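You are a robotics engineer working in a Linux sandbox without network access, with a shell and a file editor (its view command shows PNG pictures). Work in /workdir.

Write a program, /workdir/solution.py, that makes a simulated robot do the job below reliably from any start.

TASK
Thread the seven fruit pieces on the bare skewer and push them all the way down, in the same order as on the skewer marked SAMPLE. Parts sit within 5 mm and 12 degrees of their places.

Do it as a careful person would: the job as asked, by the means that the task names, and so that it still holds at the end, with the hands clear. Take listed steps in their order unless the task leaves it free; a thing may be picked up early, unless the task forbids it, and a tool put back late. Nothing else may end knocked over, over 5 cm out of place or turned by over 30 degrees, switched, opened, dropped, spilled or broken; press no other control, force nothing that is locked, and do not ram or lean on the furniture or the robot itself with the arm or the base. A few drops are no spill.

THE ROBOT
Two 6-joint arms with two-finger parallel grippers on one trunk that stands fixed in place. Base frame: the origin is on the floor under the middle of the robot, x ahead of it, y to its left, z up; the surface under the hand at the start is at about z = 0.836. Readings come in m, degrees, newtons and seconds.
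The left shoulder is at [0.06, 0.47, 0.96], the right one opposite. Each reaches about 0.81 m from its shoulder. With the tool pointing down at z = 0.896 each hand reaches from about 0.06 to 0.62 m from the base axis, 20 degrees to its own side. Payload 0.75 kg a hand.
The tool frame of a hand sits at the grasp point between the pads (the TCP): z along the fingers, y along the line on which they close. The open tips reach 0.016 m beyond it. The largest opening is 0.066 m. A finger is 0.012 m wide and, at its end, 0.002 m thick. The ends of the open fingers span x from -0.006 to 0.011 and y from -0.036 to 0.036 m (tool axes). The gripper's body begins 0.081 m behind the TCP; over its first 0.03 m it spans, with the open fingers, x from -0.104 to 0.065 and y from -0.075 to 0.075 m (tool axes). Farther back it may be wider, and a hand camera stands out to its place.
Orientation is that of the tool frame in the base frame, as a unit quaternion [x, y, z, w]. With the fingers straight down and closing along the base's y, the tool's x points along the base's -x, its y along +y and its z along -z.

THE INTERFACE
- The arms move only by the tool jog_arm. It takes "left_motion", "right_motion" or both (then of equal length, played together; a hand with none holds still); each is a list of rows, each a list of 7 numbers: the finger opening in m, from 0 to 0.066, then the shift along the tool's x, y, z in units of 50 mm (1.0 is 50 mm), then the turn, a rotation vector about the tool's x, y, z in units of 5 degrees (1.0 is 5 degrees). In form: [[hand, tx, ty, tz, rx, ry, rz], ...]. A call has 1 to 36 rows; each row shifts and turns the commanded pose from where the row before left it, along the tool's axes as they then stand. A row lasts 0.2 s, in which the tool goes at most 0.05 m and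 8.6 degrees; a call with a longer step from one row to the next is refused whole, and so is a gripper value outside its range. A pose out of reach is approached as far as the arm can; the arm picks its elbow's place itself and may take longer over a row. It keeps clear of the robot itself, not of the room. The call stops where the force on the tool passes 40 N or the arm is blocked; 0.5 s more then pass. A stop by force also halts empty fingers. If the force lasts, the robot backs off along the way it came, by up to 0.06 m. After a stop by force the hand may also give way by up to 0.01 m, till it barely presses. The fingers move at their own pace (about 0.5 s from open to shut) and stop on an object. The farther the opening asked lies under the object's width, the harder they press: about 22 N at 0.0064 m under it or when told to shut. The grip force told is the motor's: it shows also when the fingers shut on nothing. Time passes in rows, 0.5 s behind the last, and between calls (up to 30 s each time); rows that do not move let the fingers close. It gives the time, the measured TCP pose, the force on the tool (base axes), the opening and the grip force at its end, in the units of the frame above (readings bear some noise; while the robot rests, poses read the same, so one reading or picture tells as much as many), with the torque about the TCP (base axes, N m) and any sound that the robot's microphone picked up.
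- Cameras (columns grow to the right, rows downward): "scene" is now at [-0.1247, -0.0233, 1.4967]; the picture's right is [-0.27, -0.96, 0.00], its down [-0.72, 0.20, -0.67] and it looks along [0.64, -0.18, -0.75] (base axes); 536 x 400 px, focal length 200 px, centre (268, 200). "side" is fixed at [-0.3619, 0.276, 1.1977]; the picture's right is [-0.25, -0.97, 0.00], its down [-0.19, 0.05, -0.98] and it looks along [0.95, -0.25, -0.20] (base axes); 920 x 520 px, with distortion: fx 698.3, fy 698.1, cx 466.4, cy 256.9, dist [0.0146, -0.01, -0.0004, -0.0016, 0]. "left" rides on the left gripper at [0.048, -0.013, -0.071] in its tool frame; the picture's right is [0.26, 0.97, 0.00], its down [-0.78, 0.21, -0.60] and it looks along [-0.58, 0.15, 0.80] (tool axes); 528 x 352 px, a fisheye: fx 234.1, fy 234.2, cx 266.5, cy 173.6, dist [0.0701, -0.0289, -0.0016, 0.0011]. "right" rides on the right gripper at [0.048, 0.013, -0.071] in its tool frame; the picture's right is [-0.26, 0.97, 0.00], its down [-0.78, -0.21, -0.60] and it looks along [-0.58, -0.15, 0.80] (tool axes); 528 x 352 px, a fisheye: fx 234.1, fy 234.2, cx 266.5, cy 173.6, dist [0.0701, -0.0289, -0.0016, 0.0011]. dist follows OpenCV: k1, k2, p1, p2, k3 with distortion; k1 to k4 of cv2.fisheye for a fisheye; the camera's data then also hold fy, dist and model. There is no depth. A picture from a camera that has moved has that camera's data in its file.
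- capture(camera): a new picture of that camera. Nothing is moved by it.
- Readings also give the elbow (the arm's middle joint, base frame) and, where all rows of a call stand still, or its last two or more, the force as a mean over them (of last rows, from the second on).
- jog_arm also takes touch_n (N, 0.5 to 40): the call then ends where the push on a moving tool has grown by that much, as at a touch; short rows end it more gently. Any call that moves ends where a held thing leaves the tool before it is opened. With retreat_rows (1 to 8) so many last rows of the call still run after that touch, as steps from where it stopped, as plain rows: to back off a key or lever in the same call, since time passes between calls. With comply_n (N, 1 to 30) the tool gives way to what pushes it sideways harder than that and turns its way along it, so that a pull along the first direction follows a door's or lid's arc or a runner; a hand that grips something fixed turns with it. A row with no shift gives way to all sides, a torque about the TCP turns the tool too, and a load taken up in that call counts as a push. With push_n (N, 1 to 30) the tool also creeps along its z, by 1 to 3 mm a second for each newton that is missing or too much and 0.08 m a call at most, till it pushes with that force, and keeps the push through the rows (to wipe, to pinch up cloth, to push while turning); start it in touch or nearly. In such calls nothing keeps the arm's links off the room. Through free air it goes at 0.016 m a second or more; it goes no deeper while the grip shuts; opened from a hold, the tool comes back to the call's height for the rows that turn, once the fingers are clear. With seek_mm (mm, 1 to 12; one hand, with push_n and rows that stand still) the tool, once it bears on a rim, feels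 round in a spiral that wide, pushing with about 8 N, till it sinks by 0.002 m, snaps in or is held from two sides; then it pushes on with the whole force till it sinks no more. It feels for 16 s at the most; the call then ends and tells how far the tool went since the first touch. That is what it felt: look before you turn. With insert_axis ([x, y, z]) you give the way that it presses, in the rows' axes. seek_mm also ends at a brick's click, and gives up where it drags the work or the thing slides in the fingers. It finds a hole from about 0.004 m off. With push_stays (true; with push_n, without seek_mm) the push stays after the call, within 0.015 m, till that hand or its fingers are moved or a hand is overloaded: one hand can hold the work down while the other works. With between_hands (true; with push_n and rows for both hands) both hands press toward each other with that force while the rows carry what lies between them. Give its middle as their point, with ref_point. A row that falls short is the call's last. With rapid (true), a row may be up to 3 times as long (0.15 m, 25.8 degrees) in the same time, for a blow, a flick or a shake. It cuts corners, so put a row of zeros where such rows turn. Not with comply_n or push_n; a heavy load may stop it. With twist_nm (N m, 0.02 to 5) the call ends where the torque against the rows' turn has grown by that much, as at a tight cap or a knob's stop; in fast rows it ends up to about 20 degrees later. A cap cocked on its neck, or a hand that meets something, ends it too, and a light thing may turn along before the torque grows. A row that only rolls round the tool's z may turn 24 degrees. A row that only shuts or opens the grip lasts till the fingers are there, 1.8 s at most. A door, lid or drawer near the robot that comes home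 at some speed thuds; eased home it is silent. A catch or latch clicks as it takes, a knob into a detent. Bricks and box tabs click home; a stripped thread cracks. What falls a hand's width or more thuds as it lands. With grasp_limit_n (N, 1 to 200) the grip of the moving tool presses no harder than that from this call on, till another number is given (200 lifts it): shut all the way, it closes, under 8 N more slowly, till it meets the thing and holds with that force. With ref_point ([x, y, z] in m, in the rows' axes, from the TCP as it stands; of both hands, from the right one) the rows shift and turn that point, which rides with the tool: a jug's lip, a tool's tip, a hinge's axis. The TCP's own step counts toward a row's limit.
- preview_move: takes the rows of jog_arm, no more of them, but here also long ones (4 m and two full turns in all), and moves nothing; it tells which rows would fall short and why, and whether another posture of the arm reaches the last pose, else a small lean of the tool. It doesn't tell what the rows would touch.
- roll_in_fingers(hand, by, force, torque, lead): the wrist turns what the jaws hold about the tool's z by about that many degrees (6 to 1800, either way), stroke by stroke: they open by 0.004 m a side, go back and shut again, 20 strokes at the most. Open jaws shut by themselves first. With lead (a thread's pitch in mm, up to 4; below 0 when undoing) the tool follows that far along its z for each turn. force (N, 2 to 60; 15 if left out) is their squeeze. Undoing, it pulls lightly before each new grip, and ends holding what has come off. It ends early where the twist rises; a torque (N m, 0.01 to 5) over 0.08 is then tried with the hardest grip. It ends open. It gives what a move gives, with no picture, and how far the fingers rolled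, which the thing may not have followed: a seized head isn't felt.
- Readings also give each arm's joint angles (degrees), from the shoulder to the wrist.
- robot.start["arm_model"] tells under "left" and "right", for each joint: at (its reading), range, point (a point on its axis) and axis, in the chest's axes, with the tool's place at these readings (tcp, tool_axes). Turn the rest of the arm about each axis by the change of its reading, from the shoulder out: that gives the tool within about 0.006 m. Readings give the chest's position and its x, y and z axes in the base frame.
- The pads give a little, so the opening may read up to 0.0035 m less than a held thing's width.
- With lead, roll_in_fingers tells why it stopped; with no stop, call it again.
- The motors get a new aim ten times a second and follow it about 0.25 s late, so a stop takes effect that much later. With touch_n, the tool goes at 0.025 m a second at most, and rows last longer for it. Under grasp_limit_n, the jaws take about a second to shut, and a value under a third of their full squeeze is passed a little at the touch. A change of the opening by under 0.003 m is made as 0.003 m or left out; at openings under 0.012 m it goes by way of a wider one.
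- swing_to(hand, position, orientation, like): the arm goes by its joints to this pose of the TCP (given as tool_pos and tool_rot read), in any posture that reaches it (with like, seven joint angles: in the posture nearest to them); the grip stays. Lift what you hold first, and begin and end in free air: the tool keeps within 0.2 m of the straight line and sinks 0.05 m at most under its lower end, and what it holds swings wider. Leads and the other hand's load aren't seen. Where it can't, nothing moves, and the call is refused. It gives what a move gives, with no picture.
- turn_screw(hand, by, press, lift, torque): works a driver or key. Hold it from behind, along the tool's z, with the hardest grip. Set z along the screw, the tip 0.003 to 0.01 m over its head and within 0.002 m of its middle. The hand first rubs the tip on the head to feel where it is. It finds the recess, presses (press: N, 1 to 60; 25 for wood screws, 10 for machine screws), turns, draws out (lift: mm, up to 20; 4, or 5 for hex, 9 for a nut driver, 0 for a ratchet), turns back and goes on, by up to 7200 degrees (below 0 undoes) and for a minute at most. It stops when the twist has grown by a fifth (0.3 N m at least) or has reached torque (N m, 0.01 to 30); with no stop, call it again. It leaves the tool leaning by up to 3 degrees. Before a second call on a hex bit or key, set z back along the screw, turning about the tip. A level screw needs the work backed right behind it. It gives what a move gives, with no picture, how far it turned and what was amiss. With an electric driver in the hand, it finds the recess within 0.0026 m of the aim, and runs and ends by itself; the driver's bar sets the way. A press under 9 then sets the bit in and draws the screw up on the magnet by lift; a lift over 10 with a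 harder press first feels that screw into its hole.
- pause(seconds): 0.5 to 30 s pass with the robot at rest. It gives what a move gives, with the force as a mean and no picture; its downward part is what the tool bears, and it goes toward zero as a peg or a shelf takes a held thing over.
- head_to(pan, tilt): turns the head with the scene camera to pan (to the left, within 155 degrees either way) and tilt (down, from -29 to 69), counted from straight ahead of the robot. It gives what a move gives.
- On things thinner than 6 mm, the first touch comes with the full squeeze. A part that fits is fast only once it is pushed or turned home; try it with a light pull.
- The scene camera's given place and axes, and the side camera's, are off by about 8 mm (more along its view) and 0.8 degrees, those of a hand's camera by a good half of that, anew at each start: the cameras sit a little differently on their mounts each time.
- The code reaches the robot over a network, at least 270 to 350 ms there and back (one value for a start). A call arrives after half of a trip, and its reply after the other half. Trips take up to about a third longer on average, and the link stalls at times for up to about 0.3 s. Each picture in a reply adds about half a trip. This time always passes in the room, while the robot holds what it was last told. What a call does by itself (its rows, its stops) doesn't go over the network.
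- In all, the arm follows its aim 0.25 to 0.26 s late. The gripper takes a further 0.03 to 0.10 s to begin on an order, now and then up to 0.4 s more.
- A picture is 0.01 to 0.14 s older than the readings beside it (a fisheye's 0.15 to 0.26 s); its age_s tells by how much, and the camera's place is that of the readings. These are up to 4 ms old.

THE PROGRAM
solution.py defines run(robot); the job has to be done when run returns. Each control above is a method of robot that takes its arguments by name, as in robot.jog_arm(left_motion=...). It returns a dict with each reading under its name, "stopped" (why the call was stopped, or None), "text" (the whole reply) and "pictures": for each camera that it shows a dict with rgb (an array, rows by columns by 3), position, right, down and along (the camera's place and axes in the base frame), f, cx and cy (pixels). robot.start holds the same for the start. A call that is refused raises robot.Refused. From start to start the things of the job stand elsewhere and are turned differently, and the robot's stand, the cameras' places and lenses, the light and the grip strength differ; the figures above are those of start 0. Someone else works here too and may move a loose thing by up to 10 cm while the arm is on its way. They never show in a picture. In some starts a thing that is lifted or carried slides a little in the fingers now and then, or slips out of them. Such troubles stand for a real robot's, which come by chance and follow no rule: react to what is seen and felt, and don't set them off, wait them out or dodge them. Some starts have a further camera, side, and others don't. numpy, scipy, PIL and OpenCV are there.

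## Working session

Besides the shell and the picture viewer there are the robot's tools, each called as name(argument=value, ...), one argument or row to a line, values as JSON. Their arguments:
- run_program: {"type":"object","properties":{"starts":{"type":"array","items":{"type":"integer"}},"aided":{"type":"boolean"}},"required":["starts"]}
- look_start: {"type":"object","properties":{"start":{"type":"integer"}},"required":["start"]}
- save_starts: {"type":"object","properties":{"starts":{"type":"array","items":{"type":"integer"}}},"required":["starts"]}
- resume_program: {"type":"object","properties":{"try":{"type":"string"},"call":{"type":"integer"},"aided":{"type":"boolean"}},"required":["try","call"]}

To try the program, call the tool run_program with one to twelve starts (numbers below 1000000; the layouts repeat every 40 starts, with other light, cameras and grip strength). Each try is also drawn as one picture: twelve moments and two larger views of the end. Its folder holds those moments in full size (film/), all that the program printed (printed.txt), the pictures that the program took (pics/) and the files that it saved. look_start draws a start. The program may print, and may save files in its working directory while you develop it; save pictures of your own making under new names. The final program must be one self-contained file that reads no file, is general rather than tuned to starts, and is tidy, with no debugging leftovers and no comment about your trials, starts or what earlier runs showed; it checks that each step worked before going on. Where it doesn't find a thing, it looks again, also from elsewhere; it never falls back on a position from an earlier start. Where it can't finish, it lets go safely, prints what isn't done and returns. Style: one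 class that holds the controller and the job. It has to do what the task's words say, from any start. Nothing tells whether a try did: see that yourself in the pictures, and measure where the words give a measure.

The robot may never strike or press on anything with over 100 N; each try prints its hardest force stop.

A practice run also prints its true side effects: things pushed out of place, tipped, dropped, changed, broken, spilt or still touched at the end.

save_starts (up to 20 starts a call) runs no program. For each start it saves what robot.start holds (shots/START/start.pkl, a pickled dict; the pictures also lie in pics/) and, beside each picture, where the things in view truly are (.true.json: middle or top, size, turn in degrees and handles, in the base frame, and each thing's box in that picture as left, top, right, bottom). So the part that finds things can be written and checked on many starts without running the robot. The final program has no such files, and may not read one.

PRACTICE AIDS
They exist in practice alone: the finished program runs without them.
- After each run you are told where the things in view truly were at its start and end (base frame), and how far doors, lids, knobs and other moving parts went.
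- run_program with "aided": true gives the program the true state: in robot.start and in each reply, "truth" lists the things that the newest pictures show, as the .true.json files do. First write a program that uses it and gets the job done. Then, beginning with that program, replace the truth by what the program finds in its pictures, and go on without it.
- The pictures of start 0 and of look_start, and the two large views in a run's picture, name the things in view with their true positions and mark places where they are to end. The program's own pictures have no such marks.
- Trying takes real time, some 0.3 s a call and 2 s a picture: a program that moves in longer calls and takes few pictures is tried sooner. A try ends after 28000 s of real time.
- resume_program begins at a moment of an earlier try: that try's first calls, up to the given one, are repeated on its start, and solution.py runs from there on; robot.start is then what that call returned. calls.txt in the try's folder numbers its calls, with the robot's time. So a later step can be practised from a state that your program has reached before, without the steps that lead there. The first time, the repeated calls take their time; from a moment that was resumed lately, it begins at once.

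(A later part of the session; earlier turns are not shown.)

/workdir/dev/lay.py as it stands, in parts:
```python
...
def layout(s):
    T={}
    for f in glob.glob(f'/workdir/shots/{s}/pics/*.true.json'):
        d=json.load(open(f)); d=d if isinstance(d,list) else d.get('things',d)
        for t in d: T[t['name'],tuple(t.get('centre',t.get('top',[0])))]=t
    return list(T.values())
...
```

```bash
cd /workdir/dev; cat p3_pieces.py
```

```text
    # ------------------------------------------------------------------ finding fruit

    @staticmethod
    def likeness(shades, kind):
        """How much each pixel has the colour of a fruit, from 0 to 1."""
        colour = FRUITS[kind].colour
        strength = np.linalg.norm(colour)
        along = shades[..., 1:] @ (colour / strength ** 2)
        across = shades[..., 1:] @ (colour[::-1] * [1, -1] / strength)
        like = np.exp(-0.5 * (across / (0.04 + 0.14 * strength * np.abs(along))) ** 2)
        like *= np.clip((along - 0.25) / 0.5, 0, 1) * np.clip(shades[..., 0] - 2.9, 0, 1)
        if kind == "banana":
            like *= np.clip(2.6 - along, 0, 1) * np.clip(2 * (shades[..., 0] - 4.2), 0, 1)
        return like.astype(np.float32)

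    def identify(self, view, centre, spread=0.007):
        """The kind of fruit whose colour a place has, going by its most colourful pixels."""
        pixels = self.project(view, centre + spread * self.random.uniform(-1, 1, (150, 3)))
        shades = self.pick(view.shades, pixels)[self.pick(view.free, pixels) > 0.9]
        shades = shades[shades[:, 0] > 3.9]
        if len(shades) < 30:
            return None
        light, red, yellow = np.median(shades[np.argsort(np.hypot(*shades[:, 1:].T))[len(shades) // 2:]], 0)
        if red > 0.15 + 0.3 * yellow:
            return "watermelon"
        if red < -0.04 - 0.1 * yellow and yellow > 0.08:
            return "honeydew"
        return "pineapple" if yellow > np.interp(light, [4.8, 5.45], [0.62, 0.33]) else "banana"

    def corners(self, kind, centres, axes):
        """The corners of pieces (upper ring, lower ring), then the two mouths of the hole."""
        ring = FRUITS[kind].outline
        local = np.c_[np.vstack([ring, ring, np.zeros((2, 2))]),
                      np.r_[[1] * len(ring), [-1] * len(ring), 1, -1] * HALF_HEIGHT]
        return centres[..., None, :] + local @ np.swapaxes(axes, -1, -2)

    def match(self, view, layers, kind, centres, axes, reach):
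        """How well poses of a piece explain a picture: by its outline, its edges and its hole."""
        ring = FRUITS[kind].outline
        count, i = len(ring), np.arange(len(ring))
        following = (i + 1) % count
        pixels = self.project(view, self.corners(kind, centres, axes))
        eye = np.einsum("pi,pij->pj", view.origin - centres, axes)
        normals = (ring[following] - ring)[:, ::-1] * [1, -1]
        faces = np.c_[eye[:, :2] @ normals.T > (normals * ring).sum(1), eye[:, 2:] * [1, -1] > HALF_HEIGHT]
        on_left = faces[:, np.r_[[count] * count, [count + 1] * count, (i - 1) % count]]
        on_right = faces[:, np.r_[i, i, i]]
        rim = on_left.astype(int) - on_right
        inner = on_left & on_right & (np.arange(3 * count) < (2 * count if count > 4 else 12))
        pose, edge = np.nonzero((rim != 0) | inner)
        rim = rim[pose, edge]
        start = pixels[pose, np.r_[i, count + following, count + i][edge]]
        run = pixels[pose, np.r_[following, count + i, i][edge]] - start
        length = np.linalg.norm(run, axis=1)
        outward = (reach * run[:, ::-1] * [-1, 1] * (np.where(rim, rim, 1) / (length + 1e-6))[:, None])[:, None]
        shares = np.linspace(0.12, 0.88, 6) if count < 8 else np.array([0.17, 0.5, 0.83])
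        spots = start[:, None] + shares[:, None] * run[:, None]
        inside, outside = self.pick(layers, np.stack([spots - outward, spots + outward])).transpose(0, 3, 1, 2)
        contrast = np.sqrt(np.einsum("c...,c->...", np.square(inside[:3] - outside[:3]), [1, 4, 1.5]))
        contrast /= contrast + 0.25
        worth = np.where(rim[:, None], contrast * (0.3 + 0.7 * inside[3]) + 0.5 * (inside[3] - outside[3]),
                         0.6 * (contrast - 0.15) * np.minimum(inside[3], outside[3]))
        free = np.minimum(inside[4], outside[4])
        worth = (free * worth + (1 - free) * 0.3 * np.abs(rim)[:, None]).mean(1)
        outline = np.bincount(pose, worth * length) / np.bincount(pose, np.abs(rim) * length)

        upper = eye[:, 2:] > 0
        mouth = np.where(upper, pixels[:, -2], pixels[:, -1])
        rims = np.where(upper[..., None], pixels[:, :count], pixels[:, count:-2])[:, ::max(1, count // 8)]
        around = mouth[:, None] + 0.5 * ((rims + np.roll(rims, 1, 1)) / 2 - mouth[:, None])
        around, mouth = self.pick(layers, around), self.pick(layers, mouth)
        depth = np.maximum(np.sort(around[..., 0], 1)[:, :2].mean(1) - mouth[:, 0], 0) * mouth[:, 4]
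        return outline + 0.3 * depth / (depth + 0.5)

    def layers(self, view, like, blur):
        layers = np.dstack([view.shades, like, view.free])
        return cv2.GaussianBlur(layers, (0, 0), blur) if blur > 0.3 else layers

    def learn_colour(self, view, kind, centre, axes):
        """Likeness by the colours inside and around a piece's outline in this very picture."""
        inside = np.zeros(view.free.shape, np.uint8)
        hull = cv2.convexHull(self.project(view, self.corners(kind, centre, axes)).round().astype(np.int32))
        cv2.fillConvexPoly(inside, hull, 1)
        outside = cv2.dilate(inside, np.ones((29, 29), np.uint8)) - cv2.dilate(inside, np.ones((9, 9), np.uint8))
        cells = np.clip((view.shades - [2.5, -0.6, -0.3]) / [0.14, 0.045, 0.08], 0, [23, 47, 31]).astype(int)
        cells = np.ravel_multi_index(tuple(cells.transpose(2, 0, 1)), (24, 48, 32))
        shares = []
        for region in (cv2.erode(inside, np.ones((3, 3), np.uint8)), outside):
            counts = np.bincount(cells[region * view.free > 0], minlength=24 * 48 * 32)
            shares.append(gaussian_filter(counts.reshape(24, 48, 32) / (counts.sum() + 1), 1.0).ravel())
        return ((shares[0] + 2e-5) / (shares[0] + shares[1] + 3e-5)).astype(np.float32)[cells]

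    def refine(self, view, layers, kind, centre, axes, reach, size, doubt, rounds):
        """Improves a pose. `doubt(centres, axes)` is what speaks against poses beforehand."""
        ahead = self.unit(centre - view.origin)
        across = self.unit(np.cross(ahead, view.axes[:, 1]))
        basis = np.array([across, np.cross(ahead, across), ahead])

        def poses(trials):
            return centre + trials[..., :3] @ basis, Rotation.from_rotvec(trials[..., 3:]).as_matrix() @ axes

        def score(trials):
            tried = poses(trials)
            return self.match(view, layers, kind, *tried, reach) - doubt(*tried)

        found, quality = self.search(score, np.zeros(6), size * np.array([1, 1, 2.5, 70, 70, 70]), rounds)
        centre, axes = poses(found)
        return Record(kind=kind, centre=centre, axes=axes, quality=quality)

    def fit(self, view, kind, centres, axes, doubt, seeds=4):
        """The pose of a piece that explains a picture best, starting from many rough ones."""
        pixel = np.linalg.norm(centres.mean(0) - view.origin) / view.focal[0]
        reach = max(1.3, 0.0018 / pixel)
        like = self.likeness(view.shades, kind)
        coarse, fine = self.layers(view, like, 0.6 * reach), self.layers(view, like, 0)
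        scores = self.match(view, coarse, kind, centres, axes, reach) - doubt(centres, axes)
        fits = []
        for _ in range(seeds):
            best = scores.argmax()
            fits.append(self.refine(view, coarse, kind, centres[best], axes[best], reach, 0.002, doubt, 7))
            alike = np.abs(np.einsum("pij,ij->pj", axes, axes[best]))[:, [0, 2]].min(1) > 0.85
            scores[alike & (np.linalg.norm(centres - centres[best], axis=1) < 0.008)] = -9
        fits = sorted(fits, key=lambda found: -found.quality)[:1 + seeds // 2]
        fits = [self.refine(view, fine, kind, f.centre, f.axes, 1.3, 0.0009, doubt, 9) for f in fits]
        best = max(fits, key=lambda found: found.quality)
        like = 0.15 * like + 0.85 * self.learn_colour(view, kind, best.centre, best.axes)
        return self.refine(view, self.layers(view, like, 0), kind, best.centre, best.axes, 1.1, 0.0005, doubt, 14)

    def lying_axes(self, count):
        """Random ways for a piece to lie: mostly flat, but also tilted or on its side."""
        draw = self.random
        tilt = np.radians(draw.choice([0, 0, 0, 0, 12, 22, 35, 55, 75, 90], count) + draw.normal(0, 3, count))
        return (self.spin(2, draw.uniform(0, 2 * np.pi, count)) @ self.spin(0, tilt)
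                @ self.spin(2, draw.uniform(0, 2 * np.pi, count)))

    @staticmethod
    def lying_doubt(height, leeway):
        def doubt(centres, axes):
            tilt = np.arccos(np.minimum(np.abs(axes[:, 2, 2]), 1))
            return 0.012 * np.square((centres[:, 2] - height) / leeway) + 0.05 * tilt ** 2 / (tilt ** 2 + 0.04)
        return doubt

    def fit_near(self, view, kind, centre, axes, shift, turn):
        """Fits a piece whose pose is known to within about `shift` and `turn`."""
        def doubt(centres, tried):
            angles = np.maximum(3 - np.einsum("pij,ij->p", tried, axes), 0)
            return 0.012 * (np.square((centres - centre) / shift).sum(1) + angles / turn ** 2)

        turns = Rotation.from_rotvec(self.random.normal(0, 0.6 * turn, (2500, 3))).as_matrix()
        return self.fit(view, kind, centre + self.random.normal(0, 0.6 * shift, (2500, 3)), turns @ axes, doubt, 5)

    def fit_lying(self, view, kind, centre, spread, count=8000, seeds=14):
        centres = centre + self.random.normal(0, 1, (count, 3)) * [spread, spread, 0.003]
        return self.fit(view, kind, centres, self.lying_axes(count), self.lying_doubt(centre[2], 0.01), seeds)

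    def hole_depth(self, view, mouths, axes, shade):
        """How much darker each place is than an even face round it that is within `shade` of white."""
        ring = 0.58 * np.c_[ROUND, 0 * ROUND[:, 0]][::2] @ axes.T
        ring = self.pick(view.shades[..., 0], self.project(view, mouths[:, None] + ring))
        darkest = self.pick(cv2.erode(view.shades[..., 0], np.ones((2, 2))), self.project(view, mouths))
        white = np.percentile(view.shades[view.free > 0, 0], 97)
        return (ring.min(1) > white - shade) * (ring.min(1) - darkest - 0.5 * np.ptp(ring, axis=1))

    def genuine(self, view, piece):
        """Whether a fit has its kind's colour; a banana, being so plain, also has to show its hole."""
        if self.identify(view, piece.centre) != piece.kind:
            return False
        hole = piece.axes[:, 2]
        mouth = piece.centre + HALF_HEIGHT * hole * np.sign(hole @ (view.origin - piece.centre))
        mouths = mouth + self.random.normal(0, 0.0012, (30, 3))
        return piece.kind != "banana" or self.hole_depth(view, mouths, piece.axes, 0.4).max() > 0.04

    def spot_pieces(self, view, kind):
        """All that might be a piece of this kind on the table, in one picture."""
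        grid = np.mgrid[0.22:self.far_x + 0.03:0.0015, -0.55:0.5:0.0015, LYING_Z:1].reshape(3, -1).T
        grid = grid[np.linalg.norm(grid - view.origin, axis=1) < 1.9 * (view.origin[2] - LYING_Z) + 0.03]
        grid = grid[self.pick(cv2.erode(view.free, np.ones((9, 9))), self.project(view, grid)) > 0.9]
        like = self.likeness(view.shades, kind)
        if kind == "banana":
            grid = grid[self.hole_depth(view, grid + HALF_HEIGHT * UP, np.eye(3), 0.5) > 0.05]
            grid = np.repeat(grid, 6, 0) + self.random.normal(0, [0.0025, 0.0025, 0], (6 * len(grid), 3))
        else:
            grid = grid[self.pick(cv2.GaussianBlur(like, (0, 0), 3), self.project(view, grid)) > 0.25]
        for post in self.posts(skip=self.pieces):
            away = grid - view.origin
            along = np.clip(away[:, :2] @ (post[:2] - view.origin[:2]) / np.square(away[:, :2]).sum(1), 0, 1)
            away = view.origin + along[:, None] * away - post[:3]
            grid = grid[np.hypot(np.hypot(away[:, 0], away[:, 1]), np.maximum(away[:, 2], 0)) > post[3] * (post[3] > 0.01)]
        if len(grid) == 0:
            return []
        centres = grid[self.random.integers(len(grid), size=min(5 * len(grid), 24000))]
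        axes, doubt = self.lying_axes(len(centres)), self.lying_doubt(LYING_Z, 0.006)
        layers = self.layers(view, like, 0.8)
        scores = np.concatenate([self.match(view, layers, kind, centres[i:i + 4000], axes[i:i + 4000], 1.5)
                                 for i in range(0, len(centres), 4000)]) - doubt(centres, axes)
        found = []
        while len(found) < 5 and scores.max() > 0.1:
            seed = centres[scores.argmax()]
            apart = np.linalg.norm(centres - seed, axis=1)
            if self.identify(view, seed) == kind:
                near = np.argsort(np.where(apart < 0.01, -scores, 9))[:min(60, (apart < 0.01).sum())]
                found.append(self.fit(view, kind, centres[near], axes[near], doubt, 2))
            scores[apart < 0.024] = -9
        return [piece for piece in found if self.genuine(view, piece)]

    # ------------------------------------------------------------------ finding the skewers

    def spot_domes(self, view):
        """The pineapple halves in a picture: large, deep yellow and round."""
        rind = np.clip((view.shades[..., 2] - 0.5) / 0.3, 0, 1) * (np.abs(view.shades[..., 1] - 0.1) < 0.35)
        layers = cv2.GaussianBlur(np.dstack([rind, view.free]).astype(np.float32), (0, 0), 1.5)
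        turn = np.linspace(0, 2 * np.pi, 28, endpoint=False)[:, None]

        def score(places):
            feet = np.c_[places, np.zeros(len(places))][:, None]
            ahead = self.unit(feet + DOME_Z * UP - view.origin)
            across = self.unit(np.cross(ahead, UP))
            outward = np.cos(turn) * across + np.sin(turn) * np.cross(across, ahead) - 0.2 * ahead
            level = np.hypot(outward[..., :1], outward[..., 1:2])
            radius, height = DOME_PROFILE[(level * DOME_PROFILE[:, 0] + outward[..., 2:] * DOME_PROFILE[:, 1]).argmax(-1)].T
            rim = feet + np.dstack([outward[..., :2] / level * radius.T[..., None], height.T])
            core, inside, outside = [self.pick(layers, self.project(view, rim + s * outward)) for s in (-0.03, -0.004, 0.005)]
            seen = inside[..., 1] * outside[..., 1]
            edge = (seen * (inside[..., 0] - outside[..., 0])).sum(1) / np.maximum(seen.sum(1), 20)
            return edge * (core[..., 0] * core[..., 1]).sum(1) / (core[..., 1].sum(1) + 1)

        places = np.mgrid[0.25:0.68:0.006, -0.6:0.3:0.006].reshape(2, -1).T
        scores, found = score(places), []
        while len(found) < 3 and scores.max() > 0.25:
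            xy, quality = self.search(score, places[scores.argmax()], [0.003, 0.003], 5, 60)
            found.append(Record(kind="dome", centre=np.r_[xy, DOME_Z], quality=quality))
            scores[np.linalg.norm(places - xy, axis=1) < 0.1] = 0
        return found

    def find_shaft(self, view, low, reach):
        """The plane through the camera and the skewer's bare part above `low`: its normal, and how sure."""
        foot = self.skewer.centre * [1, 1, 0]
        across = self.unit(np.cross(UP, foot - view.origin))
        heights = np.linspace(low, TIP_Z - 0.012, 60)
        seen = self.pick(view.free, self.project(view, foot + np.outer(heights, UP))) > 0.9
        if seen.sum() < 8:
            return across, 0.0
        heights = np.linspace(heights[seen].min(), heights[seen].max(), 45)
        layers = np.dstack([view.shades, view.free])
        bar = np.array([-0.0031, -0.001, 0.001, 0.0031])

        def score(trials):
            sides = trials[:, :1] + trials[:, 1:] * (heights - heights.mean())
            spots = foot + (sides[..., None] + bar)[..., None] * across + np.outer(heights, UP)[:, None]
            values = self.pick(layers, self.project(view, spots))
            steps = np.sqrt(np.square(values[:, :, [1, 2], :3] - values[:, :, [0, 3], :3]) @ [1, 6, 2])
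            steps = np.sqrt((steps / (steps + 0.2)).prod(-1))
            wood = np.exp(-0.5 * np.square((values[:, :, 1:3, 1:3].mean(2) - WOOD) / [0.09, 0.22]).sum(-1))
            free = values[..., 3].min(-1)
            return (free * steps * (0.2 + 0.8 * wood)).sum(1) / np.maximum(free.sum(1), 30) - 8 * trials[:, 1] ** 2

        trials = np.mgrid[-reach:reach:0.0005, -0.04:0.041:0.01].reshape(2, -1).T
        (side, tilt), quality = self.search(score, trials[score(trials).argmax()], [0.0004, 0.008], 6, 60)
        normal = self.unit(np.cross(UP + tilt * across, foot + side * across + heights.mean() * UP - view.origin))
        return normal, quality

    @staticmethod
    def whiteness(view):
        plain = np.exp(-0.5 * np.square(view.shades[..., 1:] / [0.05, 0.09]).sum(2))
        return (plain * np.clip((view.shades[..., 0] - 4.5) / 0.4, 0, 1)).astype(np.float32)

    def spot_board(self, views):
        """The white board's middle and turn, from all these pictures together."""
        side = np.linspace(-0.8, 0.8, 9)
        rim = np.vstack([np.c_[side * 0 + end, side][:, ::order] for end in (1, -1) for order in (1, -1)])
        rim = np.c_[rim * BOARD_SIZE / 2, np.zeros(len(rim))]
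        layers = [cv2.GaussianBlur(np.dstack([self.whiteness(view), view.free]), (0, 0), 2) for view in views]

        def score(trials):
            centres = np.c_[trials[:, :2], np.full(len(trials), BOARD_Z)][:, None]
            ring, total, count = rim @ self.spin(2, -trials[:, 2]), 0, 20
            for view, image in zip(views, layers):
                core, inside, outside = [self.pick(image, self.project(view, centres + s * ring)) for s in (0.5, 0.9, 1.1)]
                seen = inside[..., 1] * outside[..., 1]
                total += (seen * (inside[..., 0] - outside[..., 0] + 0.5 * core[..., 0])).sum(1)
                count += seen.sum(1)
            return total / count

        trials = np.mgrid[0.33:0.62:0.01, -0.15:0.3:0.01, 0:1].reshape(3, -1).T
        found, quality = self.search(score, trials[score(trials).argmax()], [0.006, 0.006, 0.1], 8, 70)
        return Record(centre=np.r_[found[:2], BOARD_Z], axes=self.spin(2, found[2]), quality=quality)
```

```bash
cd /workdir/dev; for f in build.py dev_tail.py c2.py c1.py D.py H.py mock.py m2.py lay.py t_s3.py t_sk.py t_s1.py; do echo "#### $f"; cat $f; done; ls ../runs | tail -30
```

```text
#### build.py
import sys
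parts=sys.argv[1:]
open('/workdir/solution.py','w').write(''.join(open('/workdir/dev/'+p).read() for p in parts))
#### dev_tail.py


class Tap:
    """Development only: records all replies."""
    def __init__(self, robot):
        self._r, self.start, self.Refused, self.log, self.n, self.job = robot, robot.start, robot.Refused, [], 0, None
        self.log.append(dict(n=0, call='start', r={k: v for k, v in robot.start.items() if k != 'pictures'}, cams={c: {a: b for a, b in p.items() if a != 'rgb'} for c, p in robot.start.get('pictures', {}).items()}))
        self.last = robot.start
    def __getattr__(self, name):
        def call(**k):
            import sys
            f = sys._getframe(1); stack = []
            while f and len(stack) < 6:
                stack.append(f.f_code.co_name); f = f.f_back
            self.n += 1
            r = getattr(self._r, name)(**k)
            e = dict(n=self.n, call=name, args=k, stack=stack, r={a: b for a, b in r.items() if a != 'pictures'})
            if 'pictures' in r and r['pictures']:
                e['cams'] = {c: {a: b for a, b in p.items() if a != 'rgb'} for c, p in r['pictures'].items()}
                e['state'] = {a: b for a, b in self.last.items() if a not in ('pictures', 'text', 'truth', 'arm_model')}
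            if 'clock' in r: self.last = r
            if self.job:
                e['arm'] = {h: dict(goal=a.goal, way=a.way, aim=a.aim, offset=a.offset.copy(), holds=__import__('copy').deepcopy(a.holds), eye=a.eye, eye_axes=a.eye_axes, tint=a.tint, in_step=a.in_step) for h, a in self.job.arm.items()}
            self.log.append(e)
            return r
        return call
    def note(self, tag, **k):
        import copy
        self.log.append(dict(n=self.n, call='note', tag=tag, **copy.deepcopy(k)))
    def truth(self, name=''):
        for e in self.log[::-1]:
            if e.get('r', {}).get('truth'):
                return [t for t in e['r']['truth'] if name in t['name']]
    def save(self):
        import pickle
        pickle.dump(self.log, open('log.pkl', 'wb'))
#### c2.py


def run(robot):
    import traceback
    tap = Tap(robot); J = FruitSkewering(tap); tap.job = J; rad = np.radians
    def snap(h, tag):
        v = J.look(h); tap.log[-1]['tag'] = tag; return v
    try:
        T = robot.start['truth']
        g = lambda n: [t for t in T if n in t['name']]
        J.far_x = 0.75
        J.rise_from_start()
        J.park('left')
        V = []
        for x, y, h, lean in ((0.30, -0.28, 0, 4), (0.37, -0.22, 0, 15), (0.35, -0.09, 25, 16), (0.29, -0.08, 0, 6)):
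            J.travel('right', np.array([x, y, 1.135]), J.tool_axes(rad(h), rad(lean))); V.append(snap('right', 'high'))
        print(J.calibrate(V), J.arm['right'].tint.round(2))
        D = sorted([d for v in V for d in J.spot_domes(v)], key=lambda d: -d.quality)
        a = D[0]; b = [d for d in D if np.linalg.norm(d.xy - a.xy) > 0.11][0]
        J.sample, J.skewer = sorted([a, b], key=lambda d: d.xy[1]); J.threaded = 7
        J.board = J.spot_board(V); B = J.board.centre
        print('board', (B[:2] - g('board')[0]['centre'][:2]).round(3), round(J.board.quality, 2), 'domes', (J.skewer.xy - g('bare')[0]['centre'][:2]).round(3), (J.sample.xy - g('sample')[0]['centre'][:2]).round(3))
        J.far_x = B[0] + 0.16
        K = np.r_[J.skewer.xy, 0.9]; S = np.r_[J.sample.xy, 0.97]
        plan = {'right': [(B + [-.07, -.1, 0], 0, 20, .27, 'aim'), (B + [.06, -.1, 0], -25, 33, .25, 'aim'), (B + [-.02, 0, 0], 25, 40, .27, 'aim'), (B + [-.05, -.1, 0], -35, 42, .22, 'aim'), (S, 0, 45, .22, 'sample'), (K + [0, 0, .07], 0, 45, .22, 'bare')],
                'left': [(B + [-.07, .08, 0], 0, 12, .27, 'aim'), (B + [.06, .08, 0], 25, 25, .25, 'aim'), (B + [.07, -.04, 0], -15, 38, .24, 'aim'), (B + [-.07, -.06, 0], 25, 22, .27, 'aim'), (B + [-.02, .04, 0], -35, 35, .25, 'aim'), (B + [0, -.14, 0], 0, 30, .27, 'aim'), (K + [0, 0, .1], 0, 52, .22, 'watch')]}
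        for h in ('right', 'left'):
            J.park(HANDS[h == 'left'])
            for t, hd, lean, d, tag in plan[h]:
                try:
                    J.travel(h, *J.vantage(h, t, rad(hd), rad(lean), d)); snap(h, tag)
                except J.Setback as e: print(h, tag, e)
    except Exception:
        traceback.print_exc()
    finally:
        tap.save()
#### c1.py


def run(robot):
    import traceback
    tap = Tap(robot); J = FruitSkewering(tap); tap.job = J; rad = np.radians
    def snap(h, tag):
        tap.capture(camera=h); tap.log[-1]['tag'] = tag
    try:
        T = robot.start['truth']
        g = lambda n: [t for t in T if n in t['name']]
        J.rise_from_start()
        J.far_x = 0.8
        J.skewer = Record(xy=np.array(g('bare')[0]['centre'][:2])); J.sample = Record(xy=np.array(g('sample')[0]['centre'][:2]))
        J.park('left')
        for x, y, lean in ((0.31, -0.22, 5), (0.35, -0.22, 15), (0.30, -0.08, 8), (0.38, -0.10, 16)):
            J.travel('right', np.array([x, y, 1.125]), J.tool_axes(0, rad(lean))); snap('right', 'survey')
        J.park('right')
        for x, y, lean in ((0.31, 0.15, 4), (0.37, 0.15, 14), (0.33, 0.10, 9), (0.33, 0.28, 9)):
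            J.travel('left', np.array([x, y, 1.04]), J.tool_axes(0, rad(lean))); snap('left', 'survey')
        P = [t for t in T if any(k in t['name'] for k in ('wedge', 'cube', 'slice'))]
        J.pieces = [Record(centre=np.array(t['centre']), name=t['name']) for t in P]
        J.far_x = g('board')[0]['centre'][0] + 0.2
        for h in HANDS:
            J.park(HANDS[h == 'left'])
            for p in J.pieces:
                d = {a: np.linalg.norm(p.centre[:2] - J.arm[a].shoulder[:2]) for a in HANDS}
                if min(d, key=d.get) != h: continue
                for dh in (0, .4, -.4, .8, -.8):
                    R = J.tool_axes(J.heading_to(h, p.centre) + dh, rad(33)); tcp = p.centre + [0, 0, 0.05] - R @ [0.002, 0, 0.01]
                    if J.clearance(h, J.solve(h, tcp, R)) > 0.015 and J.clearance(h, J.solve(h, tcp - [0, 0, .025], R), skip=J.pieces) > 0.012:
                        try:
                            J.travel(h, tcp, R); J.settle(h, tcp, R); snap(h, 'hover'); J.settle(h, tcp - [0, 0, .022], R); snap(h, 'near'); J.glide(h, 0.03 * UP)
                        except J.Setback as e: print(e)
                        break
                else: print('no pose', h, p)
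        J.park('left')
        k = J.skewer.xy
        R = J.tool_axes(J.heading_to('right', k), rad(35))
        J.travel('right', np.r_[k, 1.12], R); J.settle('right', np.r_[k, 1.105], R); snap('right', 'tip')
        R = J.tool_axes(J.heading_to('left', k), rad(62))
        J.travel('left', np.r_[k, 1.07] - 0.095 * J.spin(2, J.heading_to('left', k))[:, 0], R); snap('left', 'watch')
        for w in (0.066, 0.04, 0.02, 0):
            J.set_fingers('left', w); snap('left', 'fingers')
    except Exception:
        traceback.print_exc()
    finally:
        tap.save()
#### D.py
"""dev data access"""
import sys,pickle,cv2,glob,numpy as np
from mont import mont
def rundirs(run):
    if isinstance(run,str):
        a,b=run.split('s'); return glob.glob(f'/workdir/runs/{int(a):03d}_start{b}')
    return sorted(glob.glob(f'/workdir/runs/{int(run):03d}_*'))
def runs(*ns): return [f"{n}s{d.split('start')[-1]}" for n in ns for d in rundirs(n)]
_c={}
def log(run):
    if run not in _c: _c[run]=pickle.load(open(rundirs(run)[0]+'/log.pkl','rb'))
    return _c[run]
def shots(run,tag=None,cam=None):
    out=[]; files=sorted((f for f in glob.glob(rundirs(run)[0]+'/pics/*.png') if '/000_' not in f),key=lambda f:int(f.split('/')[-1].split('_')[0]))
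    caps=[e for e in log(run) if e['call']=='capture']; files=files[len(files)-len(caps):]
    for e,f in zip(caps,files):
        if True:
            c=e['args']['camera']; t=e.get('tag') or '/'.join(e['stack'][:4])
            if (tag is None or tag in t) and (cam is None or cam==c):
                out.append(dict(run=run,file=f,n=e['n'],cam=c,tag=t,meta=e['cams'][c],state=e['state'],truth=e['r'].get('truth'),arm=e.get('arm')))
    return out
def rgb(s): return np.ascontiguousarray(cv2.imread(s['file'])[...,::-1])
def pic(s): return dict(s['meta'],rgb=rgb(s))
def show(S,cols=3,sc=1,out='/workdir/v.png',crop=None):
    ims=[rgb(s) for s in S]
    if crop: ims=[i[crop[1]:crop[3],crop[0]:crop[2]] for i in ims]
    mont(ims,cols,out,sc,[f"{s['run']}:{s['n']} {s['tag'][:20]}" for s in S])
#### H.py
import os; os.environ['OMP_NUM_THREADS']=os.environ['OPENBLAS_NUM_THREADS']='1'
"""dev harness: the job class with recorded pictures"""
from D import *
import types,time
cv2.setNumThreads(1)
from scipy.spatial.transform import Rotation as Rot
G={}
def load(parts=('p0_head.py','p1_motion.py','p2_vision.py','p3_pieces.py','p4_survey.py')):
    exec(compile(''.join(open('/workdir/dev/'+p).read() for p in parts),'parts','exec'),G); return G
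load()
class Fake:
    def __init__(s,start): s.start=start
    def capture(s,camera): return {'pictures':{camera:s.p}}
def job(run):
    st=log(run)[0]['r']; J=G['FruitSkewering'](Fake(st)); J.run_id=run
    for a in J.arm.values(): a.goal=np.zeros(6)
    return J
def view(J,s):
    J.robot.p=pic(s); J.state=s['state']; v=J.look(s['cam']); v.shot=s; return v
_cal=pickle.load(open('/workdir/dev/cal.pkl','rb')) if glob.glob('/workdir/dev/cal.pkl') else {}
def cjob(run):
    J=job(run)
    for c in ('left','right'):
        if (run,c) not in _cal:
            S=[s for s in shots(run,cam=c) if s['state'][c+'_grip_width']>0.065][:7]
            if not S: continue
            V=[view(J,s) for s in S]; e0=J.arm[c].eye.copy(); ok=J.calibrate(V); _cal[run,c]=(J.arm[c].eye,J.arm[c].eye_axes,J.arm[c].tint)
            pickle.dump(_cal,open('/workdir/dev/cal.pkl','wb'))
        J.arm[c].eye,J.arm[c].eye_axes,J.arm[c].tint=_cal[run,c]
    return J
KIND={'waterm':'watermelon','honey':'honeydew','wedge':'pineapple','banana':'banana'}
def tpieces(T): return [dict(t,kind=v) for t in T for k,v in KIND.items() if k in t['name']]
def draw(J,v,f,size=150,col=(0,0,255),like=None):
    uv=J.project(v,J.corners(f.kind,f.centre,f.axes)); c=uv.mean(0); r=max(np.ptp(uv,axis=0).max()*.75,16); k=size/2/r
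    M=np.array([[k,0,size/2-k*c[0]],[0,k,size/2-k*c[1]]]); im=cv2.warpAffine(v.rgb,M,(size,size),flags=cv2.INTER_CUBIC).clip(0,255).astype('u1')
    q=((uv*k+M[:,2])*16).round().astype(np.int32); n=(len(q)-2)//2
    cv2.polylines(im,[cv2.convexHull(q),q[:n]],True,col,1,cv2.LINE_AA,4); cv2.circle(im,tuple(q[-2]),24,col,-1,cv2.LINE_AA,4)
    return im

R_=types.SimpleNamespace
def truth0(r): return log(r)[0]['r']['truth']
def tr(r,n): return np.array([t for t in truth0(r) if n in t['name']][0]['centre'])
def pmap(f,L):
    import multiprocessing as mp
    with mp.Pool(2) as p: return p.map(f,L,1)
np.set_printoptions(precision=3,suppress=True,linewidth=200)
def ojob(r):
    J=cjob(r); o=pickle.load(open('/workdir/dev/off.pkl','rb'))[r]
    J.arm['left'].offset,J.arm['right'].offset=o; return J
def patch(J,v,c,half,size,img=None):
    uv=J.project(v,np.array(c)); r=half/np.linalg.norm(c-v.origin)*234; k=size/2/r; M=np.array([[-k,0,size/2+k*uv[0]],[0,-k,size/2+k*uv[1]]])
    return cv2.warpAffine(v.rgb if img is None else img,M,(size,size),flags=cv2.INTER_CUBIC).clip(0,255).astype('u1'),M
#### mock.py
"""kinematic mock robot: perfect tracking of the job's own goals"""
import pickle,types,numpy as np,sys
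from scipy.spatial.transform import Rotation as Rot
from lay import layout
class Mock:
    class Refused(Exception): pass
    def __init__(s,n):
        s.start=pickle.load(open(f'/workdir/shots/{n}/start.pkl','rb')); s.start['truth']=layout(n); s.st={k:v for k,v in s.start.items()}; s.calls=0; s.pics=0; s.rows=0; s.job=None
    def sync(s,h,q,G):
        J=s.job; q=q-J.arm[h].offset; _,_,p,R=J.links(h,q); a=np.zeros(7); a[G['JOINTS']]=np.degrees(q*G['MIRROR'][h])
        s.st=dict(s.st); s.st[h+'_tool_pos']=p; s.st[h+'_tool_rot']=Rot.from_matrix(R).as_quat(); s.st[h+'_joint angles']=a; s.st['stopped']=None
    def jog_arm(s,**k):
        s.calls+=1
        for h in ('left','right'):
            if h+'_motion' in k:
                r=np.array(k[h+'_motion']); s.rows+=len(r)
                assert np.linalg.norm(r[:,1:4],axis=1).max()<=1 and np.linalg.norm(r[:,4:],axis=1).max()<=1.72 and np.isfinite(r).all()
                s.sync(h,s.job.arm[h].goal,s.G); s.st[h+'_grip_width']=r[-1,0]
        return s.st
    def swing_to(s,**k): s.calls+=1; return s.st
    def capture(s,camera): s.pics+=1; return {'pictures':s.start['pictures']}
#### m2.py
from mock import *
import os; os.chdir('/tmp')
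for n in (5,18,19,38,0,7):
    G={}; exec(open('/workdir/solution.py').read(),G); C=G['FruitSkewering']; M=Mock(n); M.G=G; R=types.SimpleNamespace
    g=lambda k:np.array([t for t in M.start['truth'] if k in t['name']][0]['centre'])
    init=C.__init__
    def ini(s,r): init(s,r); M.job=s
    C.__init__=ini; C.calibrate=lambda s,V:True; C.spot_domes=lambda s,v:[R(xy=g(k)[:2],quality=1) for k in('bare','sample')]; C.spot_board=lambda s,V:R(centre=g('board'),quality=1)
    tr=C.travel
    def trv(s,h,p,A,o=None):
        tr(s,h,p,A,o)
        if n in(19,18): print(' ',h,p.round(3),'lean',round(np.degrees(np.arccos(-A[2,2]))),'hd',round(np.degrees(np.arctan2(-A[0,1],A[1,1]))),np.degrees(s.arm[h].goal).round())
    C.travel=trv
    G['run'](M); print(n,M.calls,M.rows,M.pics)
#### lay.py
import json,glob,numpy as np
def layout(s):
    T={}
    for f in glob.glob(f'/workdir/shots/{s}/pics/*.true.json'):
        d=json.load(open(f)); d=d if isinstance(d,list) else d.get('things',d)
        for t in d: T[t['name'],tuple(t.get('centre',t.get('top',[0])))]=t
    return list(T.values())
if __name__=='__main__':
    print(layout(0)[0]); R=[];D=[]
    for s in range(40):
        L=layout(s); g=lambda n:[np.array(t['centre']) for t in L if n in t['name']]
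        b=g('board')[0]; k=g('bare')[0]; sm=g('sample')[0]; P=np.array(g('wedge')+g('cube')+g('slice'))
        R.append(P-b); D.append(np.r_[k-b,sm-k,k[2],len(P),np.linalg.norm((P-k)[:,:2],axis=1).min(),np.hypot(*(k[:2]-[.06,-.47])),np.hypot(*(k[:2]-[.06,.47]))])
    R=np.vstack(R); D=np.array(D); np.set_printoptions(precision=3,suppress=True,linewidth=200)
    print(np.percentile(R,[0,2,10,50,90,98,100],axis=0).T); print(np.percentile(D,[0,10,50,90,100],axis=0).T)
    O={}
    for s in range(40):
        L=layout(s); b=[np.array(t['centre']) for t in L if 'board' in t['name']][0]
        for t in L:
            if not any(n in t['name'] for n in('wedge','cube','slice','board','bare','sample')) and 'centre' in t: O.setdefault(t['name'],[]).append(np.r_[np.array(t['centre'])-b*[1,1,0],t.get('size',[0,0,0])])
    for n,v in O.items(): v=np.array(v); print(n,len(v),v.min(0),v.max(0)[:3])
#### t_s3.py
from H import *
from scipy.optimize import least_squares
A=pickle.load(open('s1.pkl','rb')); rad=np.radians; H=('left','right')
def rays(J,S,x):
    O=np.zeros((len(S),3));D=O.copy()
    for k,h in enumerate(H):
        i=[n for n,s in enumerate(S) if s.hand==h]; _,_,p,R=J.links(h,np.array([S[n].reading for n in i])+x[6*k:6*k+6])
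        O[i]=p+R@(J.arm[h].eye+x[18+3*k:21+3*k]); D[i]=np.einsum('pij,pj->pi',R,Rot.from_rotvec(x[12+3*k:15+3*k]).apply(J.unit(np.array([S[n].ray for n in i]))))
    return O,D
def ev(J,r,x,o):
    out=[]
    for k,h,P,lean in((0,'left',tr(r,'board')+[0,.05,.012],35),(1,'right',tr(r,'board')+[-.05,-.07,.012],40),(0,'left',tr(r,'bare')*[1,1,0]+[0,0,1.07],52),(1,'right',tr(r,'bare')*[1,1,0]+[0,0,1.08],40)):
        R=J.tool_axes(J.heading_to(h,P),rad(lean)); off=np.array([0,0,.13 if lean==52 else .012]); q=J.solve(h,P-R@off,R)
        a=J.links(h,q+x[6*k:6*k+6]);b=J.links(h,q+o[6*k:6*k+6]); d=a[2]+a[3]@off-b[2]-b[3]@off; out.append(np.r_[d*1000,np.degrees(np.linalg.norm(Rot.from_matrix(a[3]@b[3].T).as_rotvec()[:2]))])
    return np.r_[out[0][2:],out[1][2:],out[2][2:],out[3][2:],np.linalg.norm(out[0][:2]-out[1][:2]),np.linalg.norm(out[2][:2]-out[3][:2])]
def f(r):
    J=cjob(r); S=[s for s in A[r] if s.quality>(.4 if s.kind=='dome' else .85)]; J.sightings=S; T=tpieces(truth0(r))+[dict(kind='dome',centre=np.r_[tr(r,n)[:2],.87]) for n in('bare','sample')]
    J.sightings=A[r]
    for s in A[r]: s.ray=J.unit(s.ray); s.weight=max(s.quality-G['LEAST_QUALITY'][s.kind],.001)
    J.sightings=[s for s in A[r] if s.weight>.02]; t0=time.time(); J.align_arms(); out=f'{r} {time.time()-t0:.1f}s {len(J.sightings)}'
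    for k in [*G['FRUITS'],'dome']:
        out+=f' |{k[:3]} '
        for t in J.gather(J.sightings,k,.012)[:sum(p['kind']==k for p in T)+1]:
            e=min((t.centre-p['centre'] for p in T if p['kind']==k),key=np.linalg.norm); out+=f"{t.quality:.1f}"+(f"({np.linalg.norm(e[:2])*1000:.0f},{e[2]*1000:.0f}) " if np.linalg.norm(e)<.02 else 'X ')
    print(out)
    x0=np.r_[np.concatenate([J.arm[h].offset for h in H]),np.zeros(12)]; X=np.array([t['centre'] for t in T])
    P=np.array([s.centre[:2] for s in S]); idx=np.array([min(range(9),key=lambda j:np.linalg.norm(P[i]-X[j,:2])+(T[j]['kind']!=s.kind)) for i,s in enumerate(S)]); keep=np.linalg.norm(P-X[idx,:2],axis=1)<.03
    S=[s for s,k in zip(S,keep) if k]; idx=idx[keep]; w=np.where(idx>6,.4,1)[:,None]
    def ba(free,er,ep,sig=1.):
        pr=np.r_[np.tile(G['READING_ERRORS'],2),[er]*6,[ep]*6]
        def res(y):
            O,D=rays(J,S,y[:24]); L=X+y[24:].reshape(9,3); e=(np.cross(J.unit(L[idx]-O),D)*250*w/sig).ravel(); e=np.sign(e)*np.sqrt(2.25*np.log1p(e*e/2.25))
            return np.r_[e,y[:24]/pr,((L[:,2]-np.r_[[.854]*7,.87,.87])/.004 if free else y[24:]/.0004)]
        return least_squares(res,np.r_[x0,np.zeros(27)],x_scale=.01).x[:24]
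    o=ba(0,.008,.001); 0 and print(r,'oracle eye rot',np.degrees(o[12:18]).round(2),'pos',(o[18:]*1000).round(1))
    return [ev(J,r,x,o) for x in(np.zeros(24),x0,ba(1,1e-5,1e-6,2))]
E=np.array(pmap(f,runs(18))); print('Lgrasp z,tilt  Rgrasp z,tilt  Lwatch z,tilt  Rtip z,tilt  relxy board, tip')
for n,e in zip(('raw','new','ba2','ba+eye','ba+eye2'),E.transpose(1,0,2)): print(n.ljust(8),'mean',e.mean(0).round(1),'max',np.abs(e).max(0).round(1))
#### t_sk.py
from H import *
UP=np.array([0,0,1.]); ims=[]
for r in runs(18):
    J=ojob(r); k=tr(r,'bare'); out=r
    for s in shots(r):
        if s['tag'] not in('bare','watch'): continue
        v=view(J,s); J.skewer=R_(centre=k+[.004,-.006,0]); n,q=J.find_shaft(v,.95,.025); e=[n@(np.r_[k[:2],z]-v.origin)*1000 for z in(.96,1.07)]; out+=f" | {s['cam'][0]} q{q:.2f} e {e[0]:.1f} {e[1]:.1f} false"
        ac=J.unit(np.cross(UP,k-v.origin))
        for d in(-.07,-.04,.04,.07): J.skewer=R_(centre=k+d*ac); out+=f" {J.find_shaft(v,.95,.025)[1]:.2f}"
    print(out)
#### t_s1.py
from H import *
for r in runs(18): J=cjob(r); print(r,J.arm['left'].tint,J.arm['right'].tint)
def f(r):
    J=cjob(r); J.skewer=R_(xy=tr(r,'bare')[:2]); J.sample=R_(xy=tr(r,'sample')[:2]); t0=time.time()
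    for s in shots(r):
        v=view(J,s)
        for d in J.spot_domes(v): J.note_sighting(v,'dome',np.r_[d.xy,.844],d.quality); J.sightings[-1].tag=s['tag']
        for k in ('watermelon','honeydew','pineapple'):
            for p in J.spot_pieces(v,k): J.note_sighting(v,k,p.centre,p.quality); J.sightings[-1].tag=s['tag']
    print(r,time.time()-t0,len(J.sightings)); return J.sightings
pickle.dump(dict(zip(runs(18),pmap(f,runs(18)))),open('s1.pkl','wb'))
012_start5
013_start5
014_start5
015_start5
016_start16
016_start18
016_start19
016_start2
016_start25
016_start31
016_start32
016_start38
017_start11
017_start18
017_start19
017_start22
017_start25
017_start29
017_start32
017_start38
017_start5
017_start7
018_start18
018_start19
018_start25
018_start29
018_start32
018_start38
018_start5
018_start7
```

View /workdir/start0/pics/000_scene.png

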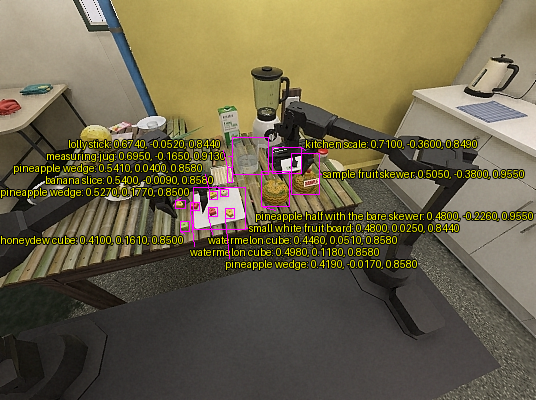

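View /workdir/start0/pics/000_side.png

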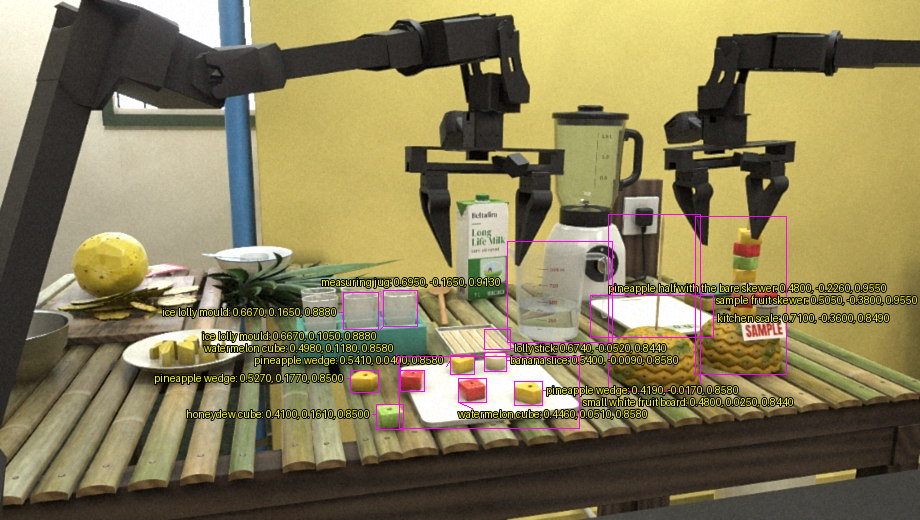

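```bash
cd /workdir/dev; python3 -c "
from lay import layout
for n in (5,25):
  for t in layout(n):
    if any(k in t['name'] for k in ('wedge','cube','slice','board','bare','sample')): print({k:v for k,v in t.items() if k!='box'})
"; cat e5.py e6.py e7.py; ls ../runs/018_start5; cat ../runs/018_start5/calls.txt | head -20; ls ../shots | wc -l
```

```text
{'name': 'pineapple half with the bare skewer', 'centre': [0.44, -0.13, 0.955], 'size': [0.122, 0.122, 0.23], 'yaw': -90.0, 'tilt': 0, 'foot_top_z': [0.84, 1.07]}
{'name': 'pineapple wedge', 'centre': [0.325, -0.025, 0.852], 'size': [0.032, 0.034, 0.019], 'yaw': 137.0, 'tilt': 66, 'foot_top_z': [0.827, 0.877]}
{'name': 'watermelon cube', 'centre': [0.402, 0.211, 0.85], 'size': [0.027, 0.027, 0.019], 'yaw': 95.0, 'tilt': 0, 'foot_top_z': [0.84, 0.859]}
{'name': 'banana slice', 'centre': [0.439, -0.007, 0.858], 'size': [0.03, 0.03, 0.019], 'yaw': 122.0, 'tilt': 0, 'foot_top_z': [0.848, 0.867]}
{'name': 'pineapple wedge', 'centre': [0.346, -0.123, 0.85], 'size': [0.032, 0.034, 0.019], 'yaw': 80.0, 'tilt': 0, 'foot_top_z': [0.84, 0.859]}
{'name': 'honeydew cube', 'centre': [0.377, 0.047, 0.858], 'size': [0.027, 0.027, 0.019], 'yaw': 149.0, 'tilt': 0, 'foot_top_z': [0.848, 0.867]}
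{'name': 'watermelon cube', 'centre': [0.46, 0.168, 0.858], 'size': [0.027, 0.027, 0.019], 'yaw': -6.0, 'tilt': 0, 'foot_top_z': [0.848, 0.867]}
{'name': 'pineapple wedge', 'centre': [0.317, 0.184, 0.85], 'size': [0.032, 0.034, 0.019], 'yaw': -141.0, 'tilt': 0, 'foot_top_z': [0.84, 0.859]}
{'name': 'sample fruit skewer', 'centre': [0.418, -0.334, 0.955], 'size': [0.122, 0.122, 0.23], 'yaw': -93.0, 'tilt': 0, 'foot_top_z': [0.84, 1.07]}
{'name': 'small white fruit board', 'centre': [0.43, 0.075, 0.844], 'size': [0.2, 0.19, 0.008], 'yaw': -90.0, 'tilt': 0, 'foot_top_z': [0.84, 0.848]}
{'name': 'pineapple half with the bare skewer', 'centre': [0.49, -0.08, 0.955], 'size': [0.122, 0.122, 0.23], 'yaw': -90.0, 'tilt': 0, 'foot_top_z': [0.84, 1.07]}
{'name': 'pineapple wedge', 'centre': [0.592, 0.23, 0.85], 'size': [0.032, 0.034, 0.019], 'yaw': -164.0, 'tilt': 0, 'foot_top_z': [0.84, 0.859]}
{'name': 'watermelon cube', 'centre': [0.484, 0.112, 0.858], 'size': [0.027, 0.027, 0.019], 'yaw': -33.0, 'tilt': 0, 'foot_top_z': [0.848, 0.867]}
{'name': 'banana slice', 'centre': [0.424, 0.041, 0.858], 'size': [0.03, 0.03, 0.019], 'yaw': -11.0, 'tilt': 0, 'foot_top_z': [0.848, 0.867]}
{'name': 'pineapple wedge', 'centre': [0.402, 0.206, 0.858], 'size': [0.032, 0.034, 0.019], 'yaw': 170.0, 'tilt': 0, 'foot_top_z': [0.848, 0.867]}
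{'name': 'honeydew cube', 'centre': [0.541, 0.052, 0.858], 'size': [0.027, 0.027, 0.019], 'yaw': -145.0, 'tilt': 0, 'foot_top_z': [0.848, 0.867]}
{'name': 'watermelon cube', 'centre': [0.365, -0.013, 0.848], 'size': [0.027, 0.027, 0.019], 'yaw': -18.0, 'tilt': 28, 'foot_top_z': [0.831, 0.864]}
{'name': 'pineapple wedge', 'centre': [0.587, 0.078, 0.851], 'size': [0.032, 0.034, 0.019], 'yaw': 94.0, 'tilt': 91, 'foot_top_z': [0.828, 0.874]}
{'name': 'small white fruit board', 'centre': [0.48, 0.125, 0.844], 'size': [0.2, 0.19, 0.008], 'yaw': -90.0, 'tilt': 0, 'foot_top_z': [0.84, 0.848]}
{'name': 'sample fruit skewer', 'centre': [0.48, -0.286, 0.955], 'size': [0.122, 0.122, 0.23], 'yaw': -92.0, 'tilt': 0, 'foot_top_z': [0.84, 1.07]}
def run(robot):
    b=Bot(robot); h='right'
    b.cmd[h]=(b.pose(h)[0]+[0,0,0.003],b.pose(h)[1]); b.grip[h]=0.045
    try:
        R=b.pose(h)[1]; P=np.array(find(b.last,'water',b.pose(h)[0])['centre'])
        b.line(h,b.cmd[h][0]+[0,0,0.01]); b.goto(h,P-R@[0.005,0,0.010],R); st(b,h,'al','water'); b.snap('left');b.snap(h)
        b.line(h,b.cmd[h][0],grip=0,hold=6,grasp_limit_n=8); st(b,h,'shut','water');b.snap('left');b.snap(h)
        for i in range(12):
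            b.line(h,b.cmd[h][0]-[0,0,0.006],step=0.003); st(b,h,'dn','water')
            if i%3==2: b.snap('left');b.snap(h)
        b.line(h,b.cmd[h][0],grip=0.045,hold=3); st(b,h,'open','water');b.snap('left');b.snap(h)
        b.line(h,b.cmd[h][0],hold=8); st(b,h,'open','water'); b.snap('side')
    finally: b.save()
def run(robot):
    b=Bot(robot); h='right'
    b.cmd[h]=(b.pose(h)[0]+[0,0,0.003],b.pose(h)[1]); b.grip[h]=0.045
    try:
        R=toolR(35,62); P=np.array(find(b.last,'water',b.pose(h)[0])['centre'])
        b.line(h,b.cmd[h][0]+[0,0,0.03]); b.goto(h,P+[0,0,0.028]-R@[0.003,0,0.008],R); st(b,h,'al','water'); b.snap('left');b.snap(h)
        b.line(h,b.cmd[h][0],grip=0.013,hold=3); st(b,h,'shut','water');b.snap('left');b.snap(h)
        for i in range(15):
            b.line(h,b.cmd[h][0]-[0,0,0.01],step=0.004); st(b,h,'dn','water')
            if i%3==2: b.snap('left');b.snap(h)
        b.snap('side')
        b.line(h,b.cmd[h][0]+[0,0,0.03],grip=0.045,hold=3); st(b,h,'open','water');b.snap('left');b.snap(h)
    finally: b.save()
def run(robot):
    b=Bot(robot); h='right'; K=b.kin[h]; rng=np.random.default_rng(0)
    def go(qs,tag,q):
        qs=[(K.ik(*b.cmd[h],q)[0]+qs[0])/2]+list(qs); b.rows(h,[K.fk(x) for x in qs]); b.log[-1].update(qc=q,qm=b.q(h),seq=tag)
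    try:
        b.line('left',[0.25,0.35,1.1])
        p,R=np.array([0.40,-0.13,1.13]),toolR(42,35)
        b.swing(h,p,R); q0,e=K.ik(p,R,b.q(h)); S=np.radians([1,-1,-1,1,-1,1.])
        for tag in 'BCDEF':
            for i in range(10):
                q=q0+np.radians(rng.uniform(-0.7,0.7,6))
                if tag=='B': qs=[q+S*[0.6,1.2,1.2,0.9,0.9,0.9]*a for a in (1,1,-.8,-.8,.6,.6,-.4,-.4,.2,.2,0)]
                if tag=='C': qs=[q-S*a for a in (2,2,2,1.6,1.2,0.9,0.6,0.3,0)]
                if tag=='D': qs=[q-S*a for a in (1.8,1.8,1.8,0)]
                if tag=='E': qs=[q-S*a*[1.2,1.8,1.8,1.2,1.2,1.2] for a in (1,1,1,0.5,0)]
                if tag=='F': qs=[q+S*[0.5,1.0,1.0,0.8,0.8,0.8]*a*(-1)**j for j,a in enumerate(np.linspace(1.0,0,14))]
                go(qs,tag,q)
                if tag=='D' and i<6: b.snap(h)
        for i in range(8):
            q=q0+np.radians(2)*(np.eye(6)[[0,3,4,5][i//2]])*(-1)**i
            go([q,q,q,q0],'G',q0); b.snap(h)
    finally: b.save()
calls.txt
film
film.png
log.pkl
pics
printed.txt
solution.py
1 1.5 s jog_arm
2 2.5 s swing_to
3 4.1 s jog_arm
4 5.1 s swing_to
5 9.1 s jog_arm
6 11.1 s jog_arm
7 11.4 s capture
8 13.7 s jog_arm
9 14.0 s capture
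10 16.5 s jog_arm
11 16.9 s capture
12 19.5 s jog_arm
13 19.8 s capture
14 24.5 s jog_arm
15 24.8 s capture
16 29.6 s jog_arm
17 29.9 s capture
18 34.6 s jog_arm
19 34.9 s capture
20 38.4 s jog_arm
40
```

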